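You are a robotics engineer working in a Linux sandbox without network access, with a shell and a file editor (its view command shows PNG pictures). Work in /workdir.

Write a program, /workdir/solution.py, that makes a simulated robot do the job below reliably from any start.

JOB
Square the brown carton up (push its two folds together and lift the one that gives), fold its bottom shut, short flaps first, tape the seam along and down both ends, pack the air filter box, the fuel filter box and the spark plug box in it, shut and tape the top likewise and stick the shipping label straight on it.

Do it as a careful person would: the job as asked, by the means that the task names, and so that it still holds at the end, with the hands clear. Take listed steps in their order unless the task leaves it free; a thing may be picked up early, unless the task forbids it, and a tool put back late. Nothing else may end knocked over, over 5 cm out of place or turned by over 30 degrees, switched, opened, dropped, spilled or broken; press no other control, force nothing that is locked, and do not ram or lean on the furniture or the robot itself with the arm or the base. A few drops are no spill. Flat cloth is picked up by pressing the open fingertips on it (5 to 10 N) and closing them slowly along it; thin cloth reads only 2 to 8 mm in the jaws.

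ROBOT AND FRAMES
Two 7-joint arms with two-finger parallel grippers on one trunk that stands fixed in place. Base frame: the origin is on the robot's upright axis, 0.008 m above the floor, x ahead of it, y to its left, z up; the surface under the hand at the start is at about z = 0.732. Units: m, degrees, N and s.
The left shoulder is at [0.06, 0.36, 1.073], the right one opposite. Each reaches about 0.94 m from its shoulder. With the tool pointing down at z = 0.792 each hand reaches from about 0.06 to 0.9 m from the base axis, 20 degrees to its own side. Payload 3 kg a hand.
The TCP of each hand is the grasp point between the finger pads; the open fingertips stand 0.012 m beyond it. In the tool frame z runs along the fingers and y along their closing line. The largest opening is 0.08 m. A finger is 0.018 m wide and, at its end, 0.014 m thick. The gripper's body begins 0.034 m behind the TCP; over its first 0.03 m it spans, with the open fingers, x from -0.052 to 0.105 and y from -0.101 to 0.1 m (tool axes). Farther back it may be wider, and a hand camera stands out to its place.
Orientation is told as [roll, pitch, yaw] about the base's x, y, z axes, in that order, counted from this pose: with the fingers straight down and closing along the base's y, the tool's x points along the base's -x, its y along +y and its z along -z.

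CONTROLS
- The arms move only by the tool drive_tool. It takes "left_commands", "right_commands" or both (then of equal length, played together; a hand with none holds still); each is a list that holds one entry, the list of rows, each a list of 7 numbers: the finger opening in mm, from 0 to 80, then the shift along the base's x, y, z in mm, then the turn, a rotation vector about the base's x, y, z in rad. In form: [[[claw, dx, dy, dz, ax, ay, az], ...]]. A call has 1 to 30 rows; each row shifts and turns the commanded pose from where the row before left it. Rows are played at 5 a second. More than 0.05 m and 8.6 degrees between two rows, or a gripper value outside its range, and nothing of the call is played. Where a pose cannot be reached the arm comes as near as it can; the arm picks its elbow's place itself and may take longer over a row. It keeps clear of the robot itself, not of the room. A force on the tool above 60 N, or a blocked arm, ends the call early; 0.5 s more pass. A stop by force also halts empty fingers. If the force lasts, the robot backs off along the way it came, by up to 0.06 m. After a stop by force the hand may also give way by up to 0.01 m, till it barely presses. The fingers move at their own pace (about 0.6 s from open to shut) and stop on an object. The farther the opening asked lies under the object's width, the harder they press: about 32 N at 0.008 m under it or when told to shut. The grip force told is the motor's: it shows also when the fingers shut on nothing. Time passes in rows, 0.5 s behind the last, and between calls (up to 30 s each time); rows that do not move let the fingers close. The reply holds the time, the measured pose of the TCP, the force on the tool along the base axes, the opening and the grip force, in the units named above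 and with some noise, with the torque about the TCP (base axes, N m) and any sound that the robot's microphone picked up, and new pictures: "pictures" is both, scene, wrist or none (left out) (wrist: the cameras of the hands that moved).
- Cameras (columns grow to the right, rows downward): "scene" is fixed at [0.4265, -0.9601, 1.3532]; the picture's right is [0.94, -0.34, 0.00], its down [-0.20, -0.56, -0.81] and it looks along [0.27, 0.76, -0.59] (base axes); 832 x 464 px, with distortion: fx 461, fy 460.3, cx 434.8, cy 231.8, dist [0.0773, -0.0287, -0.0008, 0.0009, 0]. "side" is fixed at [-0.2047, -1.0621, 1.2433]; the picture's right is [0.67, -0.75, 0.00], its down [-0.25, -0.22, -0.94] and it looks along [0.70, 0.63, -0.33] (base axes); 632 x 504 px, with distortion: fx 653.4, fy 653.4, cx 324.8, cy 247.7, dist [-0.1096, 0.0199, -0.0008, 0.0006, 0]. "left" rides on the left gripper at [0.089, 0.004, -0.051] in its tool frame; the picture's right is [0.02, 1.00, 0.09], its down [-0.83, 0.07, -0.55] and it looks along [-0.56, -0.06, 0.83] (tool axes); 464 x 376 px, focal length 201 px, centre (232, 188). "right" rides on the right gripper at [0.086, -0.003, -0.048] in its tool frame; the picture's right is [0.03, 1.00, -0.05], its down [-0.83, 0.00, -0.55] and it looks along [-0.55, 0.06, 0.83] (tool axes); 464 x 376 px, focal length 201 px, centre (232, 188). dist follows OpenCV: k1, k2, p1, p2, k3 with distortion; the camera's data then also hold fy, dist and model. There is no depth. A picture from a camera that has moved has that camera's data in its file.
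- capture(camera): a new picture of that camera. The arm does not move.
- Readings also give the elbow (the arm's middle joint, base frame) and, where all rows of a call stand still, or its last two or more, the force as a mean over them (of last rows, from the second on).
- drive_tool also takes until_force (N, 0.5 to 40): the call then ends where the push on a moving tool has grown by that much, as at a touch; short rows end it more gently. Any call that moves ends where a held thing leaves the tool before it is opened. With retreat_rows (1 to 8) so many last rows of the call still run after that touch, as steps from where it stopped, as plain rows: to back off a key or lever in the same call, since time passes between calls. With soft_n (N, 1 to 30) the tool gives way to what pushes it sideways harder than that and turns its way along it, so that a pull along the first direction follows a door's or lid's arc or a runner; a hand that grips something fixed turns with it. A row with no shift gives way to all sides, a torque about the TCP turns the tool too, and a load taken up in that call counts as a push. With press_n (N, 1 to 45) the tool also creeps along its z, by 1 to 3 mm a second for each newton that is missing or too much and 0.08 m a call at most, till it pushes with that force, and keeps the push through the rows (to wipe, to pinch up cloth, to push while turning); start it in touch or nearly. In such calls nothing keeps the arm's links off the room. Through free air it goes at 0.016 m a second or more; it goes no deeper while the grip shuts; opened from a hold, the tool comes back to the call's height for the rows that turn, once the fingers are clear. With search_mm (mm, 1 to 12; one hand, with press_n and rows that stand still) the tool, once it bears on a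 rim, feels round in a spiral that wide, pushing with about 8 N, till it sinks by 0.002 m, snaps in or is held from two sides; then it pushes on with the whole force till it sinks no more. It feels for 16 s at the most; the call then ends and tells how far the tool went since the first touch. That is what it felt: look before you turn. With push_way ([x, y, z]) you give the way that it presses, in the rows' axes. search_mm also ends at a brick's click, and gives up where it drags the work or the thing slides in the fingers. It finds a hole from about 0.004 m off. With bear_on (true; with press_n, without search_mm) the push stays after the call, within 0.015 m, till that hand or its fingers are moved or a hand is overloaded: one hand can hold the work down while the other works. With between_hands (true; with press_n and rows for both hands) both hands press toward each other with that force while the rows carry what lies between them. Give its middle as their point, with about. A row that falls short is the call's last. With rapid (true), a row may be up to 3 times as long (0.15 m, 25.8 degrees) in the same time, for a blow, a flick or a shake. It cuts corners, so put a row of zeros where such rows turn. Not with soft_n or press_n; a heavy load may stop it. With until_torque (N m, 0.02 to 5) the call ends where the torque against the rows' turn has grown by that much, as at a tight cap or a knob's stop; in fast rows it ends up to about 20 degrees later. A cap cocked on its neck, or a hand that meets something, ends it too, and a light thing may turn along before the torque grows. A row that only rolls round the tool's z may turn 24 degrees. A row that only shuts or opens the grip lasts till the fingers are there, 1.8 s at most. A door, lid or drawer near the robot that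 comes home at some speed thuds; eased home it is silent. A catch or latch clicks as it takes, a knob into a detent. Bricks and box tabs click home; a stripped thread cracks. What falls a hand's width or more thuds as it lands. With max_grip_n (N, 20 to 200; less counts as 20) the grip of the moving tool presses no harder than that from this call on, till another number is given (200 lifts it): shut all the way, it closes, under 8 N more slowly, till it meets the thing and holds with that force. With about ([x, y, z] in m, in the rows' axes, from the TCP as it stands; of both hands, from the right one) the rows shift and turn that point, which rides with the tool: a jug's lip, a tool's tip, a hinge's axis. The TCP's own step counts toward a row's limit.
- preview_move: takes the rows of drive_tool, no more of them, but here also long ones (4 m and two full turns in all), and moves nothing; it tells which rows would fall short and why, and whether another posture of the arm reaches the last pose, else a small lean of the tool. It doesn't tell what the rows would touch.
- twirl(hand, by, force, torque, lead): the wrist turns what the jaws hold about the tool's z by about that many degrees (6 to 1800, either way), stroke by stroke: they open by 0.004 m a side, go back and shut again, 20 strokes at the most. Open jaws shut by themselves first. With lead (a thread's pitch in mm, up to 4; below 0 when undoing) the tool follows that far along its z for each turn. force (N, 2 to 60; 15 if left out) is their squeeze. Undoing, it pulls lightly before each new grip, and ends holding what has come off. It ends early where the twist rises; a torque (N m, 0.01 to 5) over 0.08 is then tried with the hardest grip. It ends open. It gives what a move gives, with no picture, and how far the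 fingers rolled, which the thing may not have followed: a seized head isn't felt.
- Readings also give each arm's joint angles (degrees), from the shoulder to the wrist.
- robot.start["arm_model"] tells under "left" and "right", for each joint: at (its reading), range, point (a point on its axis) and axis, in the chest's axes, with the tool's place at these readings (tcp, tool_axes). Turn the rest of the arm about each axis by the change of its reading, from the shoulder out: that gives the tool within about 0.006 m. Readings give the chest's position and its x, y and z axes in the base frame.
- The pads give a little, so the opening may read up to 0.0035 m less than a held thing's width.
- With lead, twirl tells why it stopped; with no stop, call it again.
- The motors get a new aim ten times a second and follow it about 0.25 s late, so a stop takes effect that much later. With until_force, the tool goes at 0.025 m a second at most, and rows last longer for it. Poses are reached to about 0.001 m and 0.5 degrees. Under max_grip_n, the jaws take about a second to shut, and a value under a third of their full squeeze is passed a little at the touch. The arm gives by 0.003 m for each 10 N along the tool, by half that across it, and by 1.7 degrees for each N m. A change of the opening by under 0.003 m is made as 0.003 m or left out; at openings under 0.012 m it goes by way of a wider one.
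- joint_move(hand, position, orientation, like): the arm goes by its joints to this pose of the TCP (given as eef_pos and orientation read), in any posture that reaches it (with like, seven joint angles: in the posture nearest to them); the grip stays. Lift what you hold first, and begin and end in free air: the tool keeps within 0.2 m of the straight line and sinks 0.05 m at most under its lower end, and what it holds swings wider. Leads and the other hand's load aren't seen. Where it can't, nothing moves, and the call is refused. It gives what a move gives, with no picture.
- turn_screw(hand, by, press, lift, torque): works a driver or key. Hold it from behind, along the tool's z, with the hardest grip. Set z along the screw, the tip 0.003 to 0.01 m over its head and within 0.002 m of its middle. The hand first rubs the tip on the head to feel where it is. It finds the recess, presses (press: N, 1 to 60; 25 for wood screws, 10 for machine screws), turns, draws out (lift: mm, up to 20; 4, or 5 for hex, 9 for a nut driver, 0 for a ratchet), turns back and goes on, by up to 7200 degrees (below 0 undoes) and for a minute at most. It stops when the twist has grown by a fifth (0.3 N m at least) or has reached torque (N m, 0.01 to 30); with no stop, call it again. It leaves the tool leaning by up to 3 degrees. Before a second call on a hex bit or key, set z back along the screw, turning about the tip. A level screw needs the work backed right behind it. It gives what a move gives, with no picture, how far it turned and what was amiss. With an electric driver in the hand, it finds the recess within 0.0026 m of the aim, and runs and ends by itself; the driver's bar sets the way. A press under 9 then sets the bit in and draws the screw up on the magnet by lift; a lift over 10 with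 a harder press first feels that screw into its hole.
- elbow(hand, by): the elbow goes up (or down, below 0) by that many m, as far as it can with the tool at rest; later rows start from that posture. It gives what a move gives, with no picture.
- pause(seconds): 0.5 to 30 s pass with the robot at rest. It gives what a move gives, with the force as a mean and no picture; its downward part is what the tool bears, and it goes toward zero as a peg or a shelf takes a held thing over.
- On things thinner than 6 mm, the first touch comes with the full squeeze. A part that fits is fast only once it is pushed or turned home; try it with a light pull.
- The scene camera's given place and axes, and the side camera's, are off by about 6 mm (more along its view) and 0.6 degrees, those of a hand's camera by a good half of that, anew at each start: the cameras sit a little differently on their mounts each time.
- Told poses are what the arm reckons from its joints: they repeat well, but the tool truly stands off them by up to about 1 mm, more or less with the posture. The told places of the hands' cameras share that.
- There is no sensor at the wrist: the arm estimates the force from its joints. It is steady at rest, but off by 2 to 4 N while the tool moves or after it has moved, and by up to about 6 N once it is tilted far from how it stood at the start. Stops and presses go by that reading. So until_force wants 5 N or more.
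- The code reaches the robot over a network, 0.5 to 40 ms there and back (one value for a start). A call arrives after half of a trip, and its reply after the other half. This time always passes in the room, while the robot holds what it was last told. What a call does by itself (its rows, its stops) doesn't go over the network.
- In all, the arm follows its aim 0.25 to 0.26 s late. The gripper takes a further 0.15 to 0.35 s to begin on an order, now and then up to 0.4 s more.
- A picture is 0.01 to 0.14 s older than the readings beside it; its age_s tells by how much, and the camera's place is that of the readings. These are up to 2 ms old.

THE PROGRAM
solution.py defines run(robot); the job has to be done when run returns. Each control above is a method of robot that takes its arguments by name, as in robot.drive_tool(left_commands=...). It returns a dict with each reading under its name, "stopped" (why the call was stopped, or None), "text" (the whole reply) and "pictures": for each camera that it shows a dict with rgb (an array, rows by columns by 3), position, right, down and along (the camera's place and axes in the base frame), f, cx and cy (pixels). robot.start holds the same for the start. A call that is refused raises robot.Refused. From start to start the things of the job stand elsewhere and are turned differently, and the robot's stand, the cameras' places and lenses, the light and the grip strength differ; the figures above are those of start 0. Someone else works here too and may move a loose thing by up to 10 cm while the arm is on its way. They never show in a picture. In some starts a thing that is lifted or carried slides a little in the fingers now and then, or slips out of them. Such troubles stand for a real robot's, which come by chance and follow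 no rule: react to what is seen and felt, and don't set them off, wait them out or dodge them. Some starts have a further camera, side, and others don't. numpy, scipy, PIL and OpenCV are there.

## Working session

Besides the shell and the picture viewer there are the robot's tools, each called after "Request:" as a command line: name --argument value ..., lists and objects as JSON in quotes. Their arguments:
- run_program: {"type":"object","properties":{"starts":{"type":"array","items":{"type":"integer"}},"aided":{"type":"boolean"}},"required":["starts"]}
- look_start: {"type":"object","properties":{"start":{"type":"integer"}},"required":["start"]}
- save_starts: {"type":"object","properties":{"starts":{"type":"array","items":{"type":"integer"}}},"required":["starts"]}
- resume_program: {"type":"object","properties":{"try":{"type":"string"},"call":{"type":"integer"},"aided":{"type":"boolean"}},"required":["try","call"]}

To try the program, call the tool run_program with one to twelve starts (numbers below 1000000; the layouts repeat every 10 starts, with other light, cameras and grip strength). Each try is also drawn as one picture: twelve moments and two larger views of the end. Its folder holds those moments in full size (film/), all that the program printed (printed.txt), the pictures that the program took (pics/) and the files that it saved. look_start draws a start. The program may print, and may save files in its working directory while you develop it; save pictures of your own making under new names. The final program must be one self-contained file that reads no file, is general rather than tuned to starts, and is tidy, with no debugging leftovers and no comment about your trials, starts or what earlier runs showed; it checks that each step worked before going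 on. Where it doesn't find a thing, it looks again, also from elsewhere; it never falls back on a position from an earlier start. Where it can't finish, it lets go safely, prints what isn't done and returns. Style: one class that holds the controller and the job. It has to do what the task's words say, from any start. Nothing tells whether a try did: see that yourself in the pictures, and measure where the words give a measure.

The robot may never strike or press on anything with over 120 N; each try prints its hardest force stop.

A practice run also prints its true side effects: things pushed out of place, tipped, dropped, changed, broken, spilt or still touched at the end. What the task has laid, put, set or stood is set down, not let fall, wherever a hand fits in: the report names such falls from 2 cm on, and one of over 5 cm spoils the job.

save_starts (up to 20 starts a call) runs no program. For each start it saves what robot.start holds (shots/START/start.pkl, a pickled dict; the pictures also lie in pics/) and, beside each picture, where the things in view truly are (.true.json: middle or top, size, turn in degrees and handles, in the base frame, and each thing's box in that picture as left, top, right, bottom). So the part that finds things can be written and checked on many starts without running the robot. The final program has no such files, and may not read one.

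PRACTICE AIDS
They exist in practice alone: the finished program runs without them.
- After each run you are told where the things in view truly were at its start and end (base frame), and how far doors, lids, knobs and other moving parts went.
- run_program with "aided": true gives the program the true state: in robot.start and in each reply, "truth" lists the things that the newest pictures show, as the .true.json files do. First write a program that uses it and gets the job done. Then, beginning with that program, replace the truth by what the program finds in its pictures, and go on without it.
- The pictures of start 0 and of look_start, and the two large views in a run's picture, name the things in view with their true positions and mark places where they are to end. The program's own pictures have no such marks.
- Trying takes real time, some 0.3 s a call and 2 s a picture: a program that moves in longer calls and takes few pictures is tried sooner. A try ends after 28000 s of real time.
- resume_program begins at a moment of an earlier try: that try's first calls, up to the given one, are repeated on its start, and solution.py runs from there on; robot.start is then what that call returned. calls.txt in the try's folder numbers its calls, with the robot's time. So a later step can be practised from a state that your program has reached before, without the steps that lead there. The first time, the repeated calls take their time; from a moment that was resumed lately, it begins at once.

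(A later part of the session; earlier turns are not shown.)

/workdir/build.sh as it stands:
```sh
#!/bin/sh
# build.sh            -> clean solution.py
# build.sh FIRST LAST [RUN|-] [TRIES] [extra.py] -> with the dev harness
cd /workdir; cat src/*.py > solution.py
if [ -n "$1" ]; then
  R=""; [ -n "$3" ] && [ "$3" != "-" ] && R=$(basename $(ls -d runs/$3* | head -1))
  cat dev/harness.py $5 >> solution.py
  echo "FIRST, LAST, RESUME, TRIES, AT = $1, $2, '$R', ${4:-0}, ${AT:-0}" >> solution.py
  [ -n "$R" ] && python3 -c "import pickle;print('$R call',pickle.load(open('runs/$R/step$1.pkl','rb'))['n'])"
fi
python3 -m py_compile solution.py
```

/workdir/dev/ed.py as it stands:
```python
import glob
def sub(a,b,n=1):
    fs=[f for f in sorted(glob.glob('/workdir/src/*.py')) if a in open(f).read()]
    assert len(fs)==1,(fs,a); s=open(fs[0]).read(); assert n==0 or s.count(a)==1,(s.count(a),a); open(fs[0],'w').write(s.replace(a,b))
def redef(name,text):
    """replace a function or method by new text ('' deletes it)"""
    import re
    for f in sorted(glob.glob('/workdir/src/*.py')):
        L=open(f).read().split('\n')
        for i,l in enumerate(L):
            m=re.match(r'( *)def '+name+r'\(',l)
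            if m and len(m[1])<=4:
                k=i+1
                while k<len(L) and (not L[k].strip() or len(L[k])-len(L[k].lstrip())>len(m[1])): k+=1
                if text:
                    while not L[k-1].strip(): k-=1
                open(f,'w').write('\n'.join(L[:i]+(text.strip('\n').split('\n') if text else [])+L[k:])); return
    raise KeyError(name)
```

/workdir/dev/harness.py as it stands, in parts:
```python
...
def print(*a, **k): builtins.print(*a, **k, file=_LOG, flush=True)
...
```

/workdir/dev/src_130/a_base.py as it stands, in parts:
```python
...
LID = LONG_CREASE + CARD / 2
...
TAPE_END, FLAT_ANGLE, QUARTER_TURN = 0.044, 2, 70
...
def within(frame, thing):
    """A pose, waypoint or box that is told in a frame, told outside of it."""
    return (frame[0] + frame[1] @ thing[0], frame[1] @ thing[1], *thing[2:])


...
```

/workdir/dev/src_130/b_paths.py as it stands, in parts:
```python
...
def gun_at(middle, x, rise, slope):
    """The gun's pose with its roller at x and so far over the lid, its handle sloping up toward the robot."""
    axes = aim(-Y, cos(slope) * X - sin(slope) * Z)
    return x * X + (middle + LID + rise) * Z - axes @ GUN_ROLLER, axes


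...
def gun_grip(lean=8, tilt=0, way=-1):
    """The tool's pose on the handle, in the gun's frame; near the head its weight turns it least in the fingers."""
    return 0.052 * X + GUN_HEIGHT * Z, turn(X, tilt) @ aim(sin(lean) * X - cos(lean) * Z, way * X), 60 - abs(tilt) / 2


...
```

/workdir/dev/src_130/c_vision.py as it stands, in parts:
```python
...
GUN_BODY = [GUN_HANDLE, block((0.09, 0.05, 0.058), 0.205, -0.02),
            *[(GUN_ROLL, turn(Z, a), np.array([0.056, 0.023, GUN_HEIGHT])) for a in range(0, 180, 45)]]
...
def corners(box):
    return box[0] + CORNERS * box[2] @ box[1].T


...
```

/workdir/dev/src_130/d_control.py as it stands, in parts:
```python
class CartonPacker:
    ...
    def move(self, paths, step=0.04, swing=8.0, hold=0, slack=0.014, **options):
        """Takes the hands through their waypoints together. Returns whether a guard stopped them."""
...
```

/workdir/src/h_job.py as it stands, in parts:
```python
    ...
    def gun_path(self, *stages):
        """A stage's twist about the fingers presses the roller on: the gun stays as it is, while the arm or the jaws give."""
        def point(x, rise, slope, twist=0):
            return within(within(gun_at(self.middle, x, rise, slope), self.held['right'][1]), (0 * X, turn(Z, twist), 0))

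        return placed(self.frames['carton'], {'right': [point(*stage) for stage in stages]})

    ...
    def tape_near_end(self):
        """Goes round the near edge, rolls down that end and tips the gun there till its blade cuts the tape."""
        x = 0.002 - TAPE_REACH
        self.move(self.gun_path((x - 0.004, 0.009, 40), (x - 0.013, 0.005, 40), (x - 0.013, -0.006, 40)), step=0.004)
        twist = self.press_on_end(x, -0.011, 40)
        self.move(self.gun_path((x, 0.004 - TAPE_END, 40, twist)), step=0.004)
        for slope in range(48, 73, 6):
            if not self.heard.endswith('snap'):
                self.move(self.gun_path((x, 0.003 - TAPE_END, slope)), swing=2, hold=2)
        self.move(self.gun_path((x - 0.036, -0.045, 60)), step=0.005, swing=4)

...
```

View /workdir/pics/o.png

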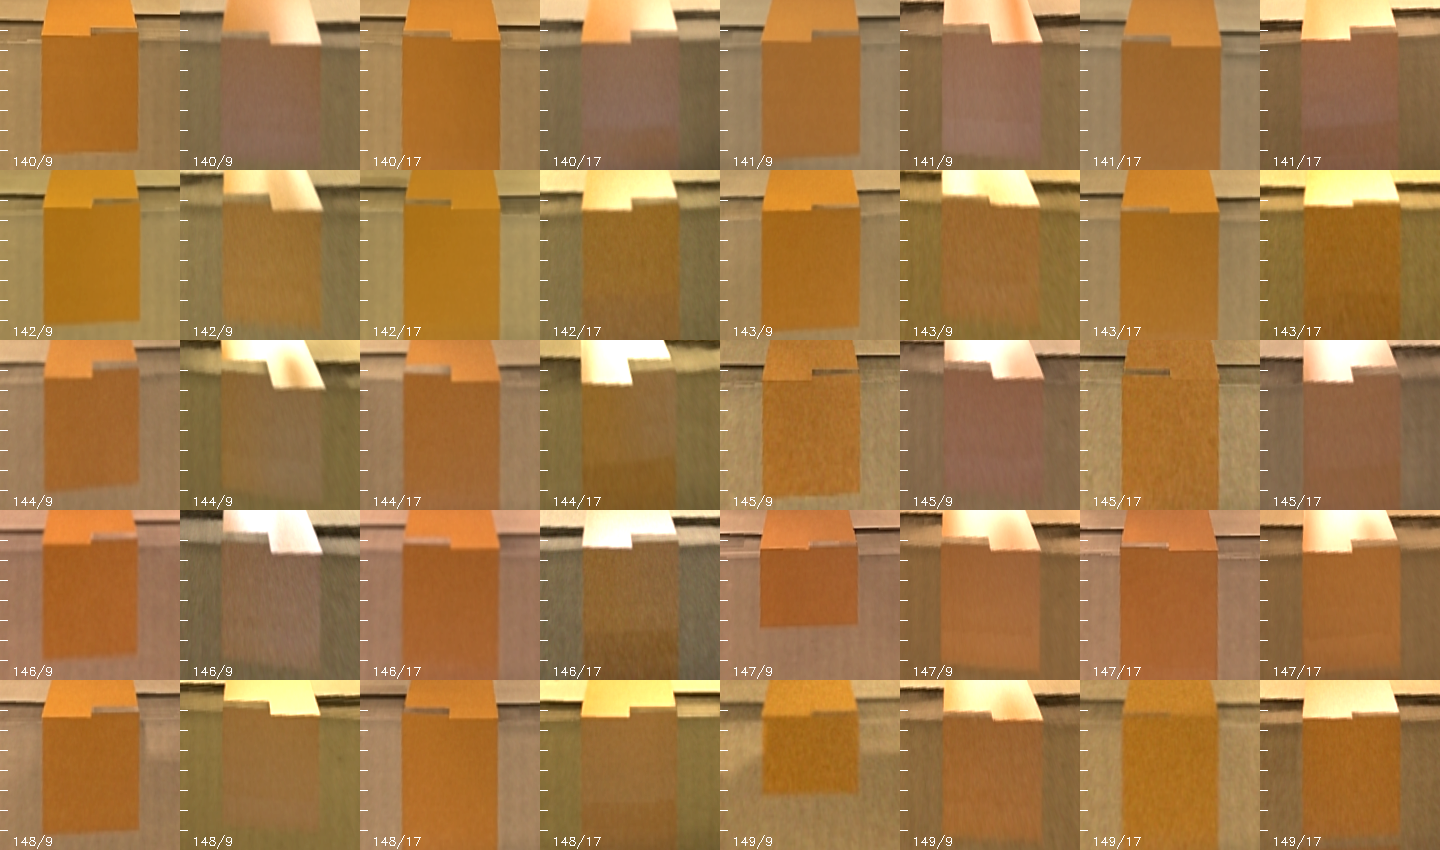

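```bash
cd /workdir && cat tp.py | head -30; K=1 ./tp.py 130_start147 130_start149 130_start146 | cut -c1-170
```

```text
#!/usr/bin/env python3
# tp.py RUN... : taping passes: roller (x,rise,slope) from the told pose, force in carton axes, gap, sounds
exec(open('/workdir/dev/off.py').read())
import os,re
for run in sys.argv[1:]:
    R=replies(run); d=glob.glob(f'/workdir/runs/{run}*')[0]; L=open(d+'/log.txt').read()
    for m in list(re.finditer(r'\[(\d+)\] grip v.*\] (\S+)\n',L))[:int(os.environ.get('K',2))]:
        n0=int(m[1]); step=int(re.findall(r'STEP (\d+)',L[:m.start()])[-1]); j=state(run,step); sw=float(m[2])
        p=np.array(re.findall(r'carton v\[.*?\] \[.*?\] \[(.*?)\]',L[:m.start()])[-1].split(),float); lid=level_frame(*p,j.table+j.middle+LID); out=[]; last=None
        for n in range(n0+6,n0+45):
            r=R.get(n)
            if not isinstance(r,dict) or 'right_eef_pos' not in r: continue
            j.reading=r; g=within(inverse(lid),within(j.pose('right'),inverse(gun_grip(8-sw)))); c=(g[0]+g[1]@GUN_ROLLER)*1000
            if c[2]>60 and out and c[0]<0 or abs(c[1])>80: break
            if last is not None and np.abs(c-last).max()<0.3: continue
            last=c; F=j.force('right')@lid[1]; h=''.join(w.strip()[0].upper() for l in r['text'].splitlines() if 'heard' in l for w in l[6:].split(','))
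            out.append(f"({c[0]:.0f},{c[2]:.0f},{np.degrees(np.arctan2(-g[1][2,0],g[1][0,0])):.0f})F{F[0]:.0f},{F[2]+4:.0f}g{j.gap('right')*1e4-220:.0f}{h}")
        print(run,step,f"grip {r['right_grasp_force']:.0f} swing {sw}:",*out)
130_start147 9 grip 26 swing -0.1: (144,-44,85)F-1,1g0 (125,-45,85)F-0,1g0 (124,-45,86)F1,1g1R (121,-44,87)F4,2g4 (118,-44,88)F3,1g5 (117,-2,88)F3,2g6R (100,24,90)F-3,2g0
130_start149 9 grip 52 swing 0.8: (145,-45,85)F-0,-1g-1 (125,-44,85)F4,-3g-1 (124,-44,86)F7,-3g2 (123,-0,86)F6,-3g2R (101,25,90)F0,-4g-1R (99,17,90)F1,-3g-1 (99,14,90)F1,
130_start146 9 grip 51 swing 0.4: (147,-45,85)F-1,3g1 (125,-45,85)F4,3g1 (125,-44,85)F5,4g1R (124,-2,86)F6,4g1R (101,24,90)F1,3g1R (101,16,90)F1,4g1 (101,12,90)F1,3g1 (16
```

```bash
cd /workdir && K=2 ./tp.py 130_start147 130_start149 130_start146 130_start145 | sed -e 's/: .*) *F[^ ]* (-5[0-9],[^ ]* /: /' | cut -c1-420
```

```text
130_start147 9 grip 26 swing -0.1: (-120,5,40)F-4,5g0RR (-139,-6,40)F-2,2g0 (-124,-11,40)F-4,2g0 (-123,-9,39)F-6,2g1R (-122,-8,38)F-6,2g2 (-119,-5,37)F-7,1g5 (-119,-34,37)F-6,1g6R (-124,-40,48)F-2,3g6 (-124,-40,54)F-1,0g6 (-124,-41,60)F-1,2g6S (-161,-45,60)F-2,1g6 (-161,48,60)F-2,1g5
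130_start147 17 grip 26 swing -0.2: (147,-46,85)F-1,1g0 (127,-46,85)F2,2g0 (125,-45,86)F2,3g1R (124,-44,86)F2,2g2 (122,-2,87)F2,2g4R (101,24,90)F-1,2g0 (101,15,90)F-2,0g0 (101,12,90)F-2,0g0 (101,11,90)F-1,4g0R (16,10,96)F-1,11g0RR (-48,9,39)F-1,7g2RRR (-48,9,39)F-1,8g2 (-113,8,39)F-4,8g2RR (-136,-8,40)F-3,1g0 (-122,-13,40)F-4,0g0 (-121,-12,39)F-5,-0g1 (-120,-11,39)F-6,-1g2 (-118,-8,38)F-8,0g5R (-113,-4,35)F-6,-0g11 (
130_start149 9 grip 52 swing 0.8: (-120,5,40)F-3,-1g-1RR (-139,-7,40)F-1,-1g-1 (-125,-10,39)F-4,-3g-1 (-124,-9,39)F-5,-4g-1 (-123,-8,38)F-7,-4g-1R (-122,-8,38)F-7,-4g2 (-119,-4,36)F-10,-4g2 (-118,-32,36)F-9,-2g2R (-125,-41,48)F-1,-3g2 (-125,-41,54)F-1,-1g2 (-126,-42,60)F-1,-1g2 (-128,-42,67)F-3,-3g2S (-162,-45,60)F-0,-2g2 (-161,-45,60)F-1,-2g2 (-161,47,60)F-2,-4g2
130_start149 17 grip 51 swing 0.9: (146,-45,85)F-1,-4g-1 (126,-45,85)F3,-4g-1 (126,-44,85)F5,-4g-1R (126,-44,86)F6,-4g-1 (124,-1,86)F5,-2g2R (101,25,90)F-0,-3g-1R (100,17,90)F-1,-3g-1 (99,13,90)F-1,-3g-1 (100,12,90)F-0,3g-1 (17,12,97)F1,6g-1RRR (16,12,97)F-0,8g-1 (-47,11,38)F1,7g-1RRR (-47,11,38)F1,6g-1 (-114,9,39)F-5,8g-1RR (-135,-6,40)F-1,-3g-1 (-124,-12,40)F-4,-3g-1 (-123,-11,39)F-6,-3g-1R (-122,-10,39)F-7,-3g2 (-
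130_start146 9 grip 51 swing 0.4: (147,-45,85)F-1,3g1 (125,-45,85)F4,3g1 (125,-44,85)F5,4g1R (124,-2,86)F6,4g1R (101,24,90)F1,3g1R (101,16,90)F1,4g1 (101,12,90)F1,3g1 (16,12,97)F2,14g1RR (15,12,97)F1,14g1R (-46,13,38)F2,14g-2RRR (-47,12,38)F-0,15g-2 (-47,12,38)F1,14g-2 (-113,12,38)F-0,14g-2RR (-138,-7,40)F0,3g1 (-125,-12,40)F-3,4g1R (-124,-11,40)F-4,3g1 (-124,-39,39)F-4,4g1RR (-124,-41,48)F0,2g1 (-127,-42,55)F-3,4g1S
130_start146 17 grip 51 swing 0.4: (147,-46,85)F1,4g1 (125,-46,86)F4,4g1R (124,-46,86)F4,4g1 (124,-4,86)F4,3g1RR (101,24,90)F2,4g1 (100,15,90)F1,5g1 (100,13,90)F1,4g1 (100,12,90)F2,12g1R (17,12,96)F1,14g1RRR (16,12,96)F0,14g1 (-47,12,38)F1,12g-2RRR (-47,12,38)F1,12g-2 (-112,12,38)F2,12g-2RR (-137,-7,40)F0,3g1 (-126,-13,40)F-5,4g1R (-125,-12,40)F-5,3g1 (-124,-39,39)F-5,5g1RR (-125,-43,48)F-2,3g1S (-159,-45,60)F0,3g1 (
130_start145 9 grip 27 swing 0.2: (148,-46,85)F-0,-1g-1 (126,-46,85)F2,-2g-1 (126,-45,86)F3,-2g-1R (125,-46,86)F4,-0g1 (123,-2,87)F3,-0g1R (103,21,90)F1,0g-1 (100,16,90)F0,-1g-1 (100,12,90)F0,-0g-1 (100,10,90)F1,0g-1 (15,10,96)F1,10g-1RRR (15,10,97)F0,9g-1 (-46,10,38)F0,9g-1RRR (-47,10,38)F1,9g-1 (-116,7,40)F-4,7g-1RR (-136,-8,40)F0,1g-1 (-123,-13,40)F-3,-0g-1R (-122,-12,40)F-4,-1g1 (-121,-40,39)F-5,-2g1RR (-122,-42,
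130_start145 17 grip 28 swing -0.1: (146,-46,85)F-1,-0g-1 (126,-45,85)F6,-1g-1R (125,-44,86)F6,-2g1 (122,-1,86)F5,-1g1R (100,25,90)F0,-2g1 (99,14,91)F-0,-1g1 (98,12,91)F1,-1g1 (98,10,91)F1,5g-1R (98,10,91)F2,9g-1 (14,10,97)F1,11g-1RR (-48,9,38)F2,9g1RRR (-47,9,38)F1,11g1 (-114,8,39)F-3,8g1RR (-138,-10,41)F-0,-1g-1 (-124,-15,40)F-2,-2g-1 (-123,-13,39)F-4,-2g-1R (-122,-13,39)F-4,-2g1 (-122,-41,39)F-4,0g1RR (-124,-45,48
```

```bash
cd /workdir && grep -n "TAPE_END\|TAPE_REACH\|^GUN_\|^ROLLER" src/a_base.py src/b_paths.py | cut -c1-220; grep -n -A8 "^def gun_at\|^def gun_grip" src/b_paths.py | cut -c1-180; python3 - <<'EOF'
exec(open('/workdir/dev/off.py').read())
for rise,slope in ((-0.041,40),(-0.049,40),(-0.041,35),(-0.049,35),(-0.042,48),(-0.042,72)):
    g=gun_at(LID,-0.12,rise,slope)
    P=[corners(within(g,b)) for b in GUN_BODY]
    t=within(g,gun_grip(8)); 
    print(rise,slope,[round(p[:,2].min()*1000) for p in P],'tcp',t[0].round(3), 'hand low',round(min((t[0]+t[1]@[x,y,-0.034])[2] for x in(-.052,.105) for y in(-.1,.1))*1000))
EOF
```

```text
src/a_base.py:37:TAPE_END, FLAT_ANGLE, QUARTER_TURN = 0.044, 2, 70
src/a_base.py:40:GUN_HEIGHT, ROLLER_RADIUS = 0.029, 0.012
src/a_base.py:41:TAPE_REACH = ON_END + ROLLER_RADIUS
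src/a_base.py:42:GUN_ROLL, GUN_ROLLER = np.array([[0.1305, 0.0285, GUN_HEIGHT], [0.2342, -0.0328, GUN_HEIGHT]])
src/a_base.py:44:GUN_STANCES = (GUN_HEIGHT, 0, 0), (0.042, 0, 90), (0.026, 2, 180), (0.032, 22, -90)
101:def gun_at(middle, x, rise, slope):
102-    """The gun's pose with its roller at x and so far over the lid, its handle sloping up toward the robot."""
103-    axes = aim(-Y, cos(slope) * X - sin(slope) * Z)
104-    return x * X + (middle + LID + rise) * Z - axes @ GUN_ROLLER, axes
105-
106-
107-def gun_lying(height, slope, roll=0):
108-    """The gun's pose, from the table under the handle's middle."""
109-    axes = turn(Y, -slope) @ turn(X, roll)
--
113:def gun_grip(lean=8, tilt=0, way=-1):
114-    """The tool's pose on the handle, in the gun's frame; near the head its weight turns it least in the fingers."""
115-    return 0.052 * X + GUN_HEIGHT * Z, turn(X, tilt) @ aim(sin(lean) * X - cos(lean) * Z, way * X), 60 - abs(tilt) / 2
116-
117-
118-def flipping_path(end=-0.04, length=0.292):
119-    """The upturned gun is lifted by its handle's end till it hangs, swung through under the hand, and laid on its other side."""
120-    stages = [(0, GUN_STANCES[UPSIDE_DOWN][0], 8), *[(0, length + 0.03, lean) for lean in (8, 75, 0)]]
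121-    stages += [(length * sin(angle), length * cos(angle), 0) for angle in np.linspace(0, 84, 8)]
-0.041 40 [187, 44, 123, 149, 119, 119] tcp [-0.238  0.     0.206] hand low 99
-0.049 40 [179, 36, 115, 141, 111, 111] tcp [-0.238  0.     0.198] hand low 91
-0.041 35 [177, 44, 122, 141, 114, 114] tcp [-0.25   0.     0.195] hand low 86
-0.049 35 [169, 36, 114, 133, 106, 106] tcp [-0.25   0.     0.187] hand low 78
-0.042 48 [201, 42, 123, 155, 126, 123] tcp [-0.218  0.     0.22 ] hand low 118
-0.042 72 [227, 44, 120, 134, 141, 120] tcp [-0.145  0.     0.246] hand low 170
```

```bash
cd /workdir && python3 - <<'EOF'
exec(open('dev/ed.py').read())
sub("""        self.move(self.gun_path((x, 0.004 - TAPE_END, 40, twist)), step=0.004)
""", """        lift = 0.0013 * min(-twist, 6)
        self.move(self.gun_path((x, 0.004 - TAPE_END - lift, 40, twist)), step=0.004)
""")
EOF
./build.sh 0 23 - 4
```

```text
(no output)
```

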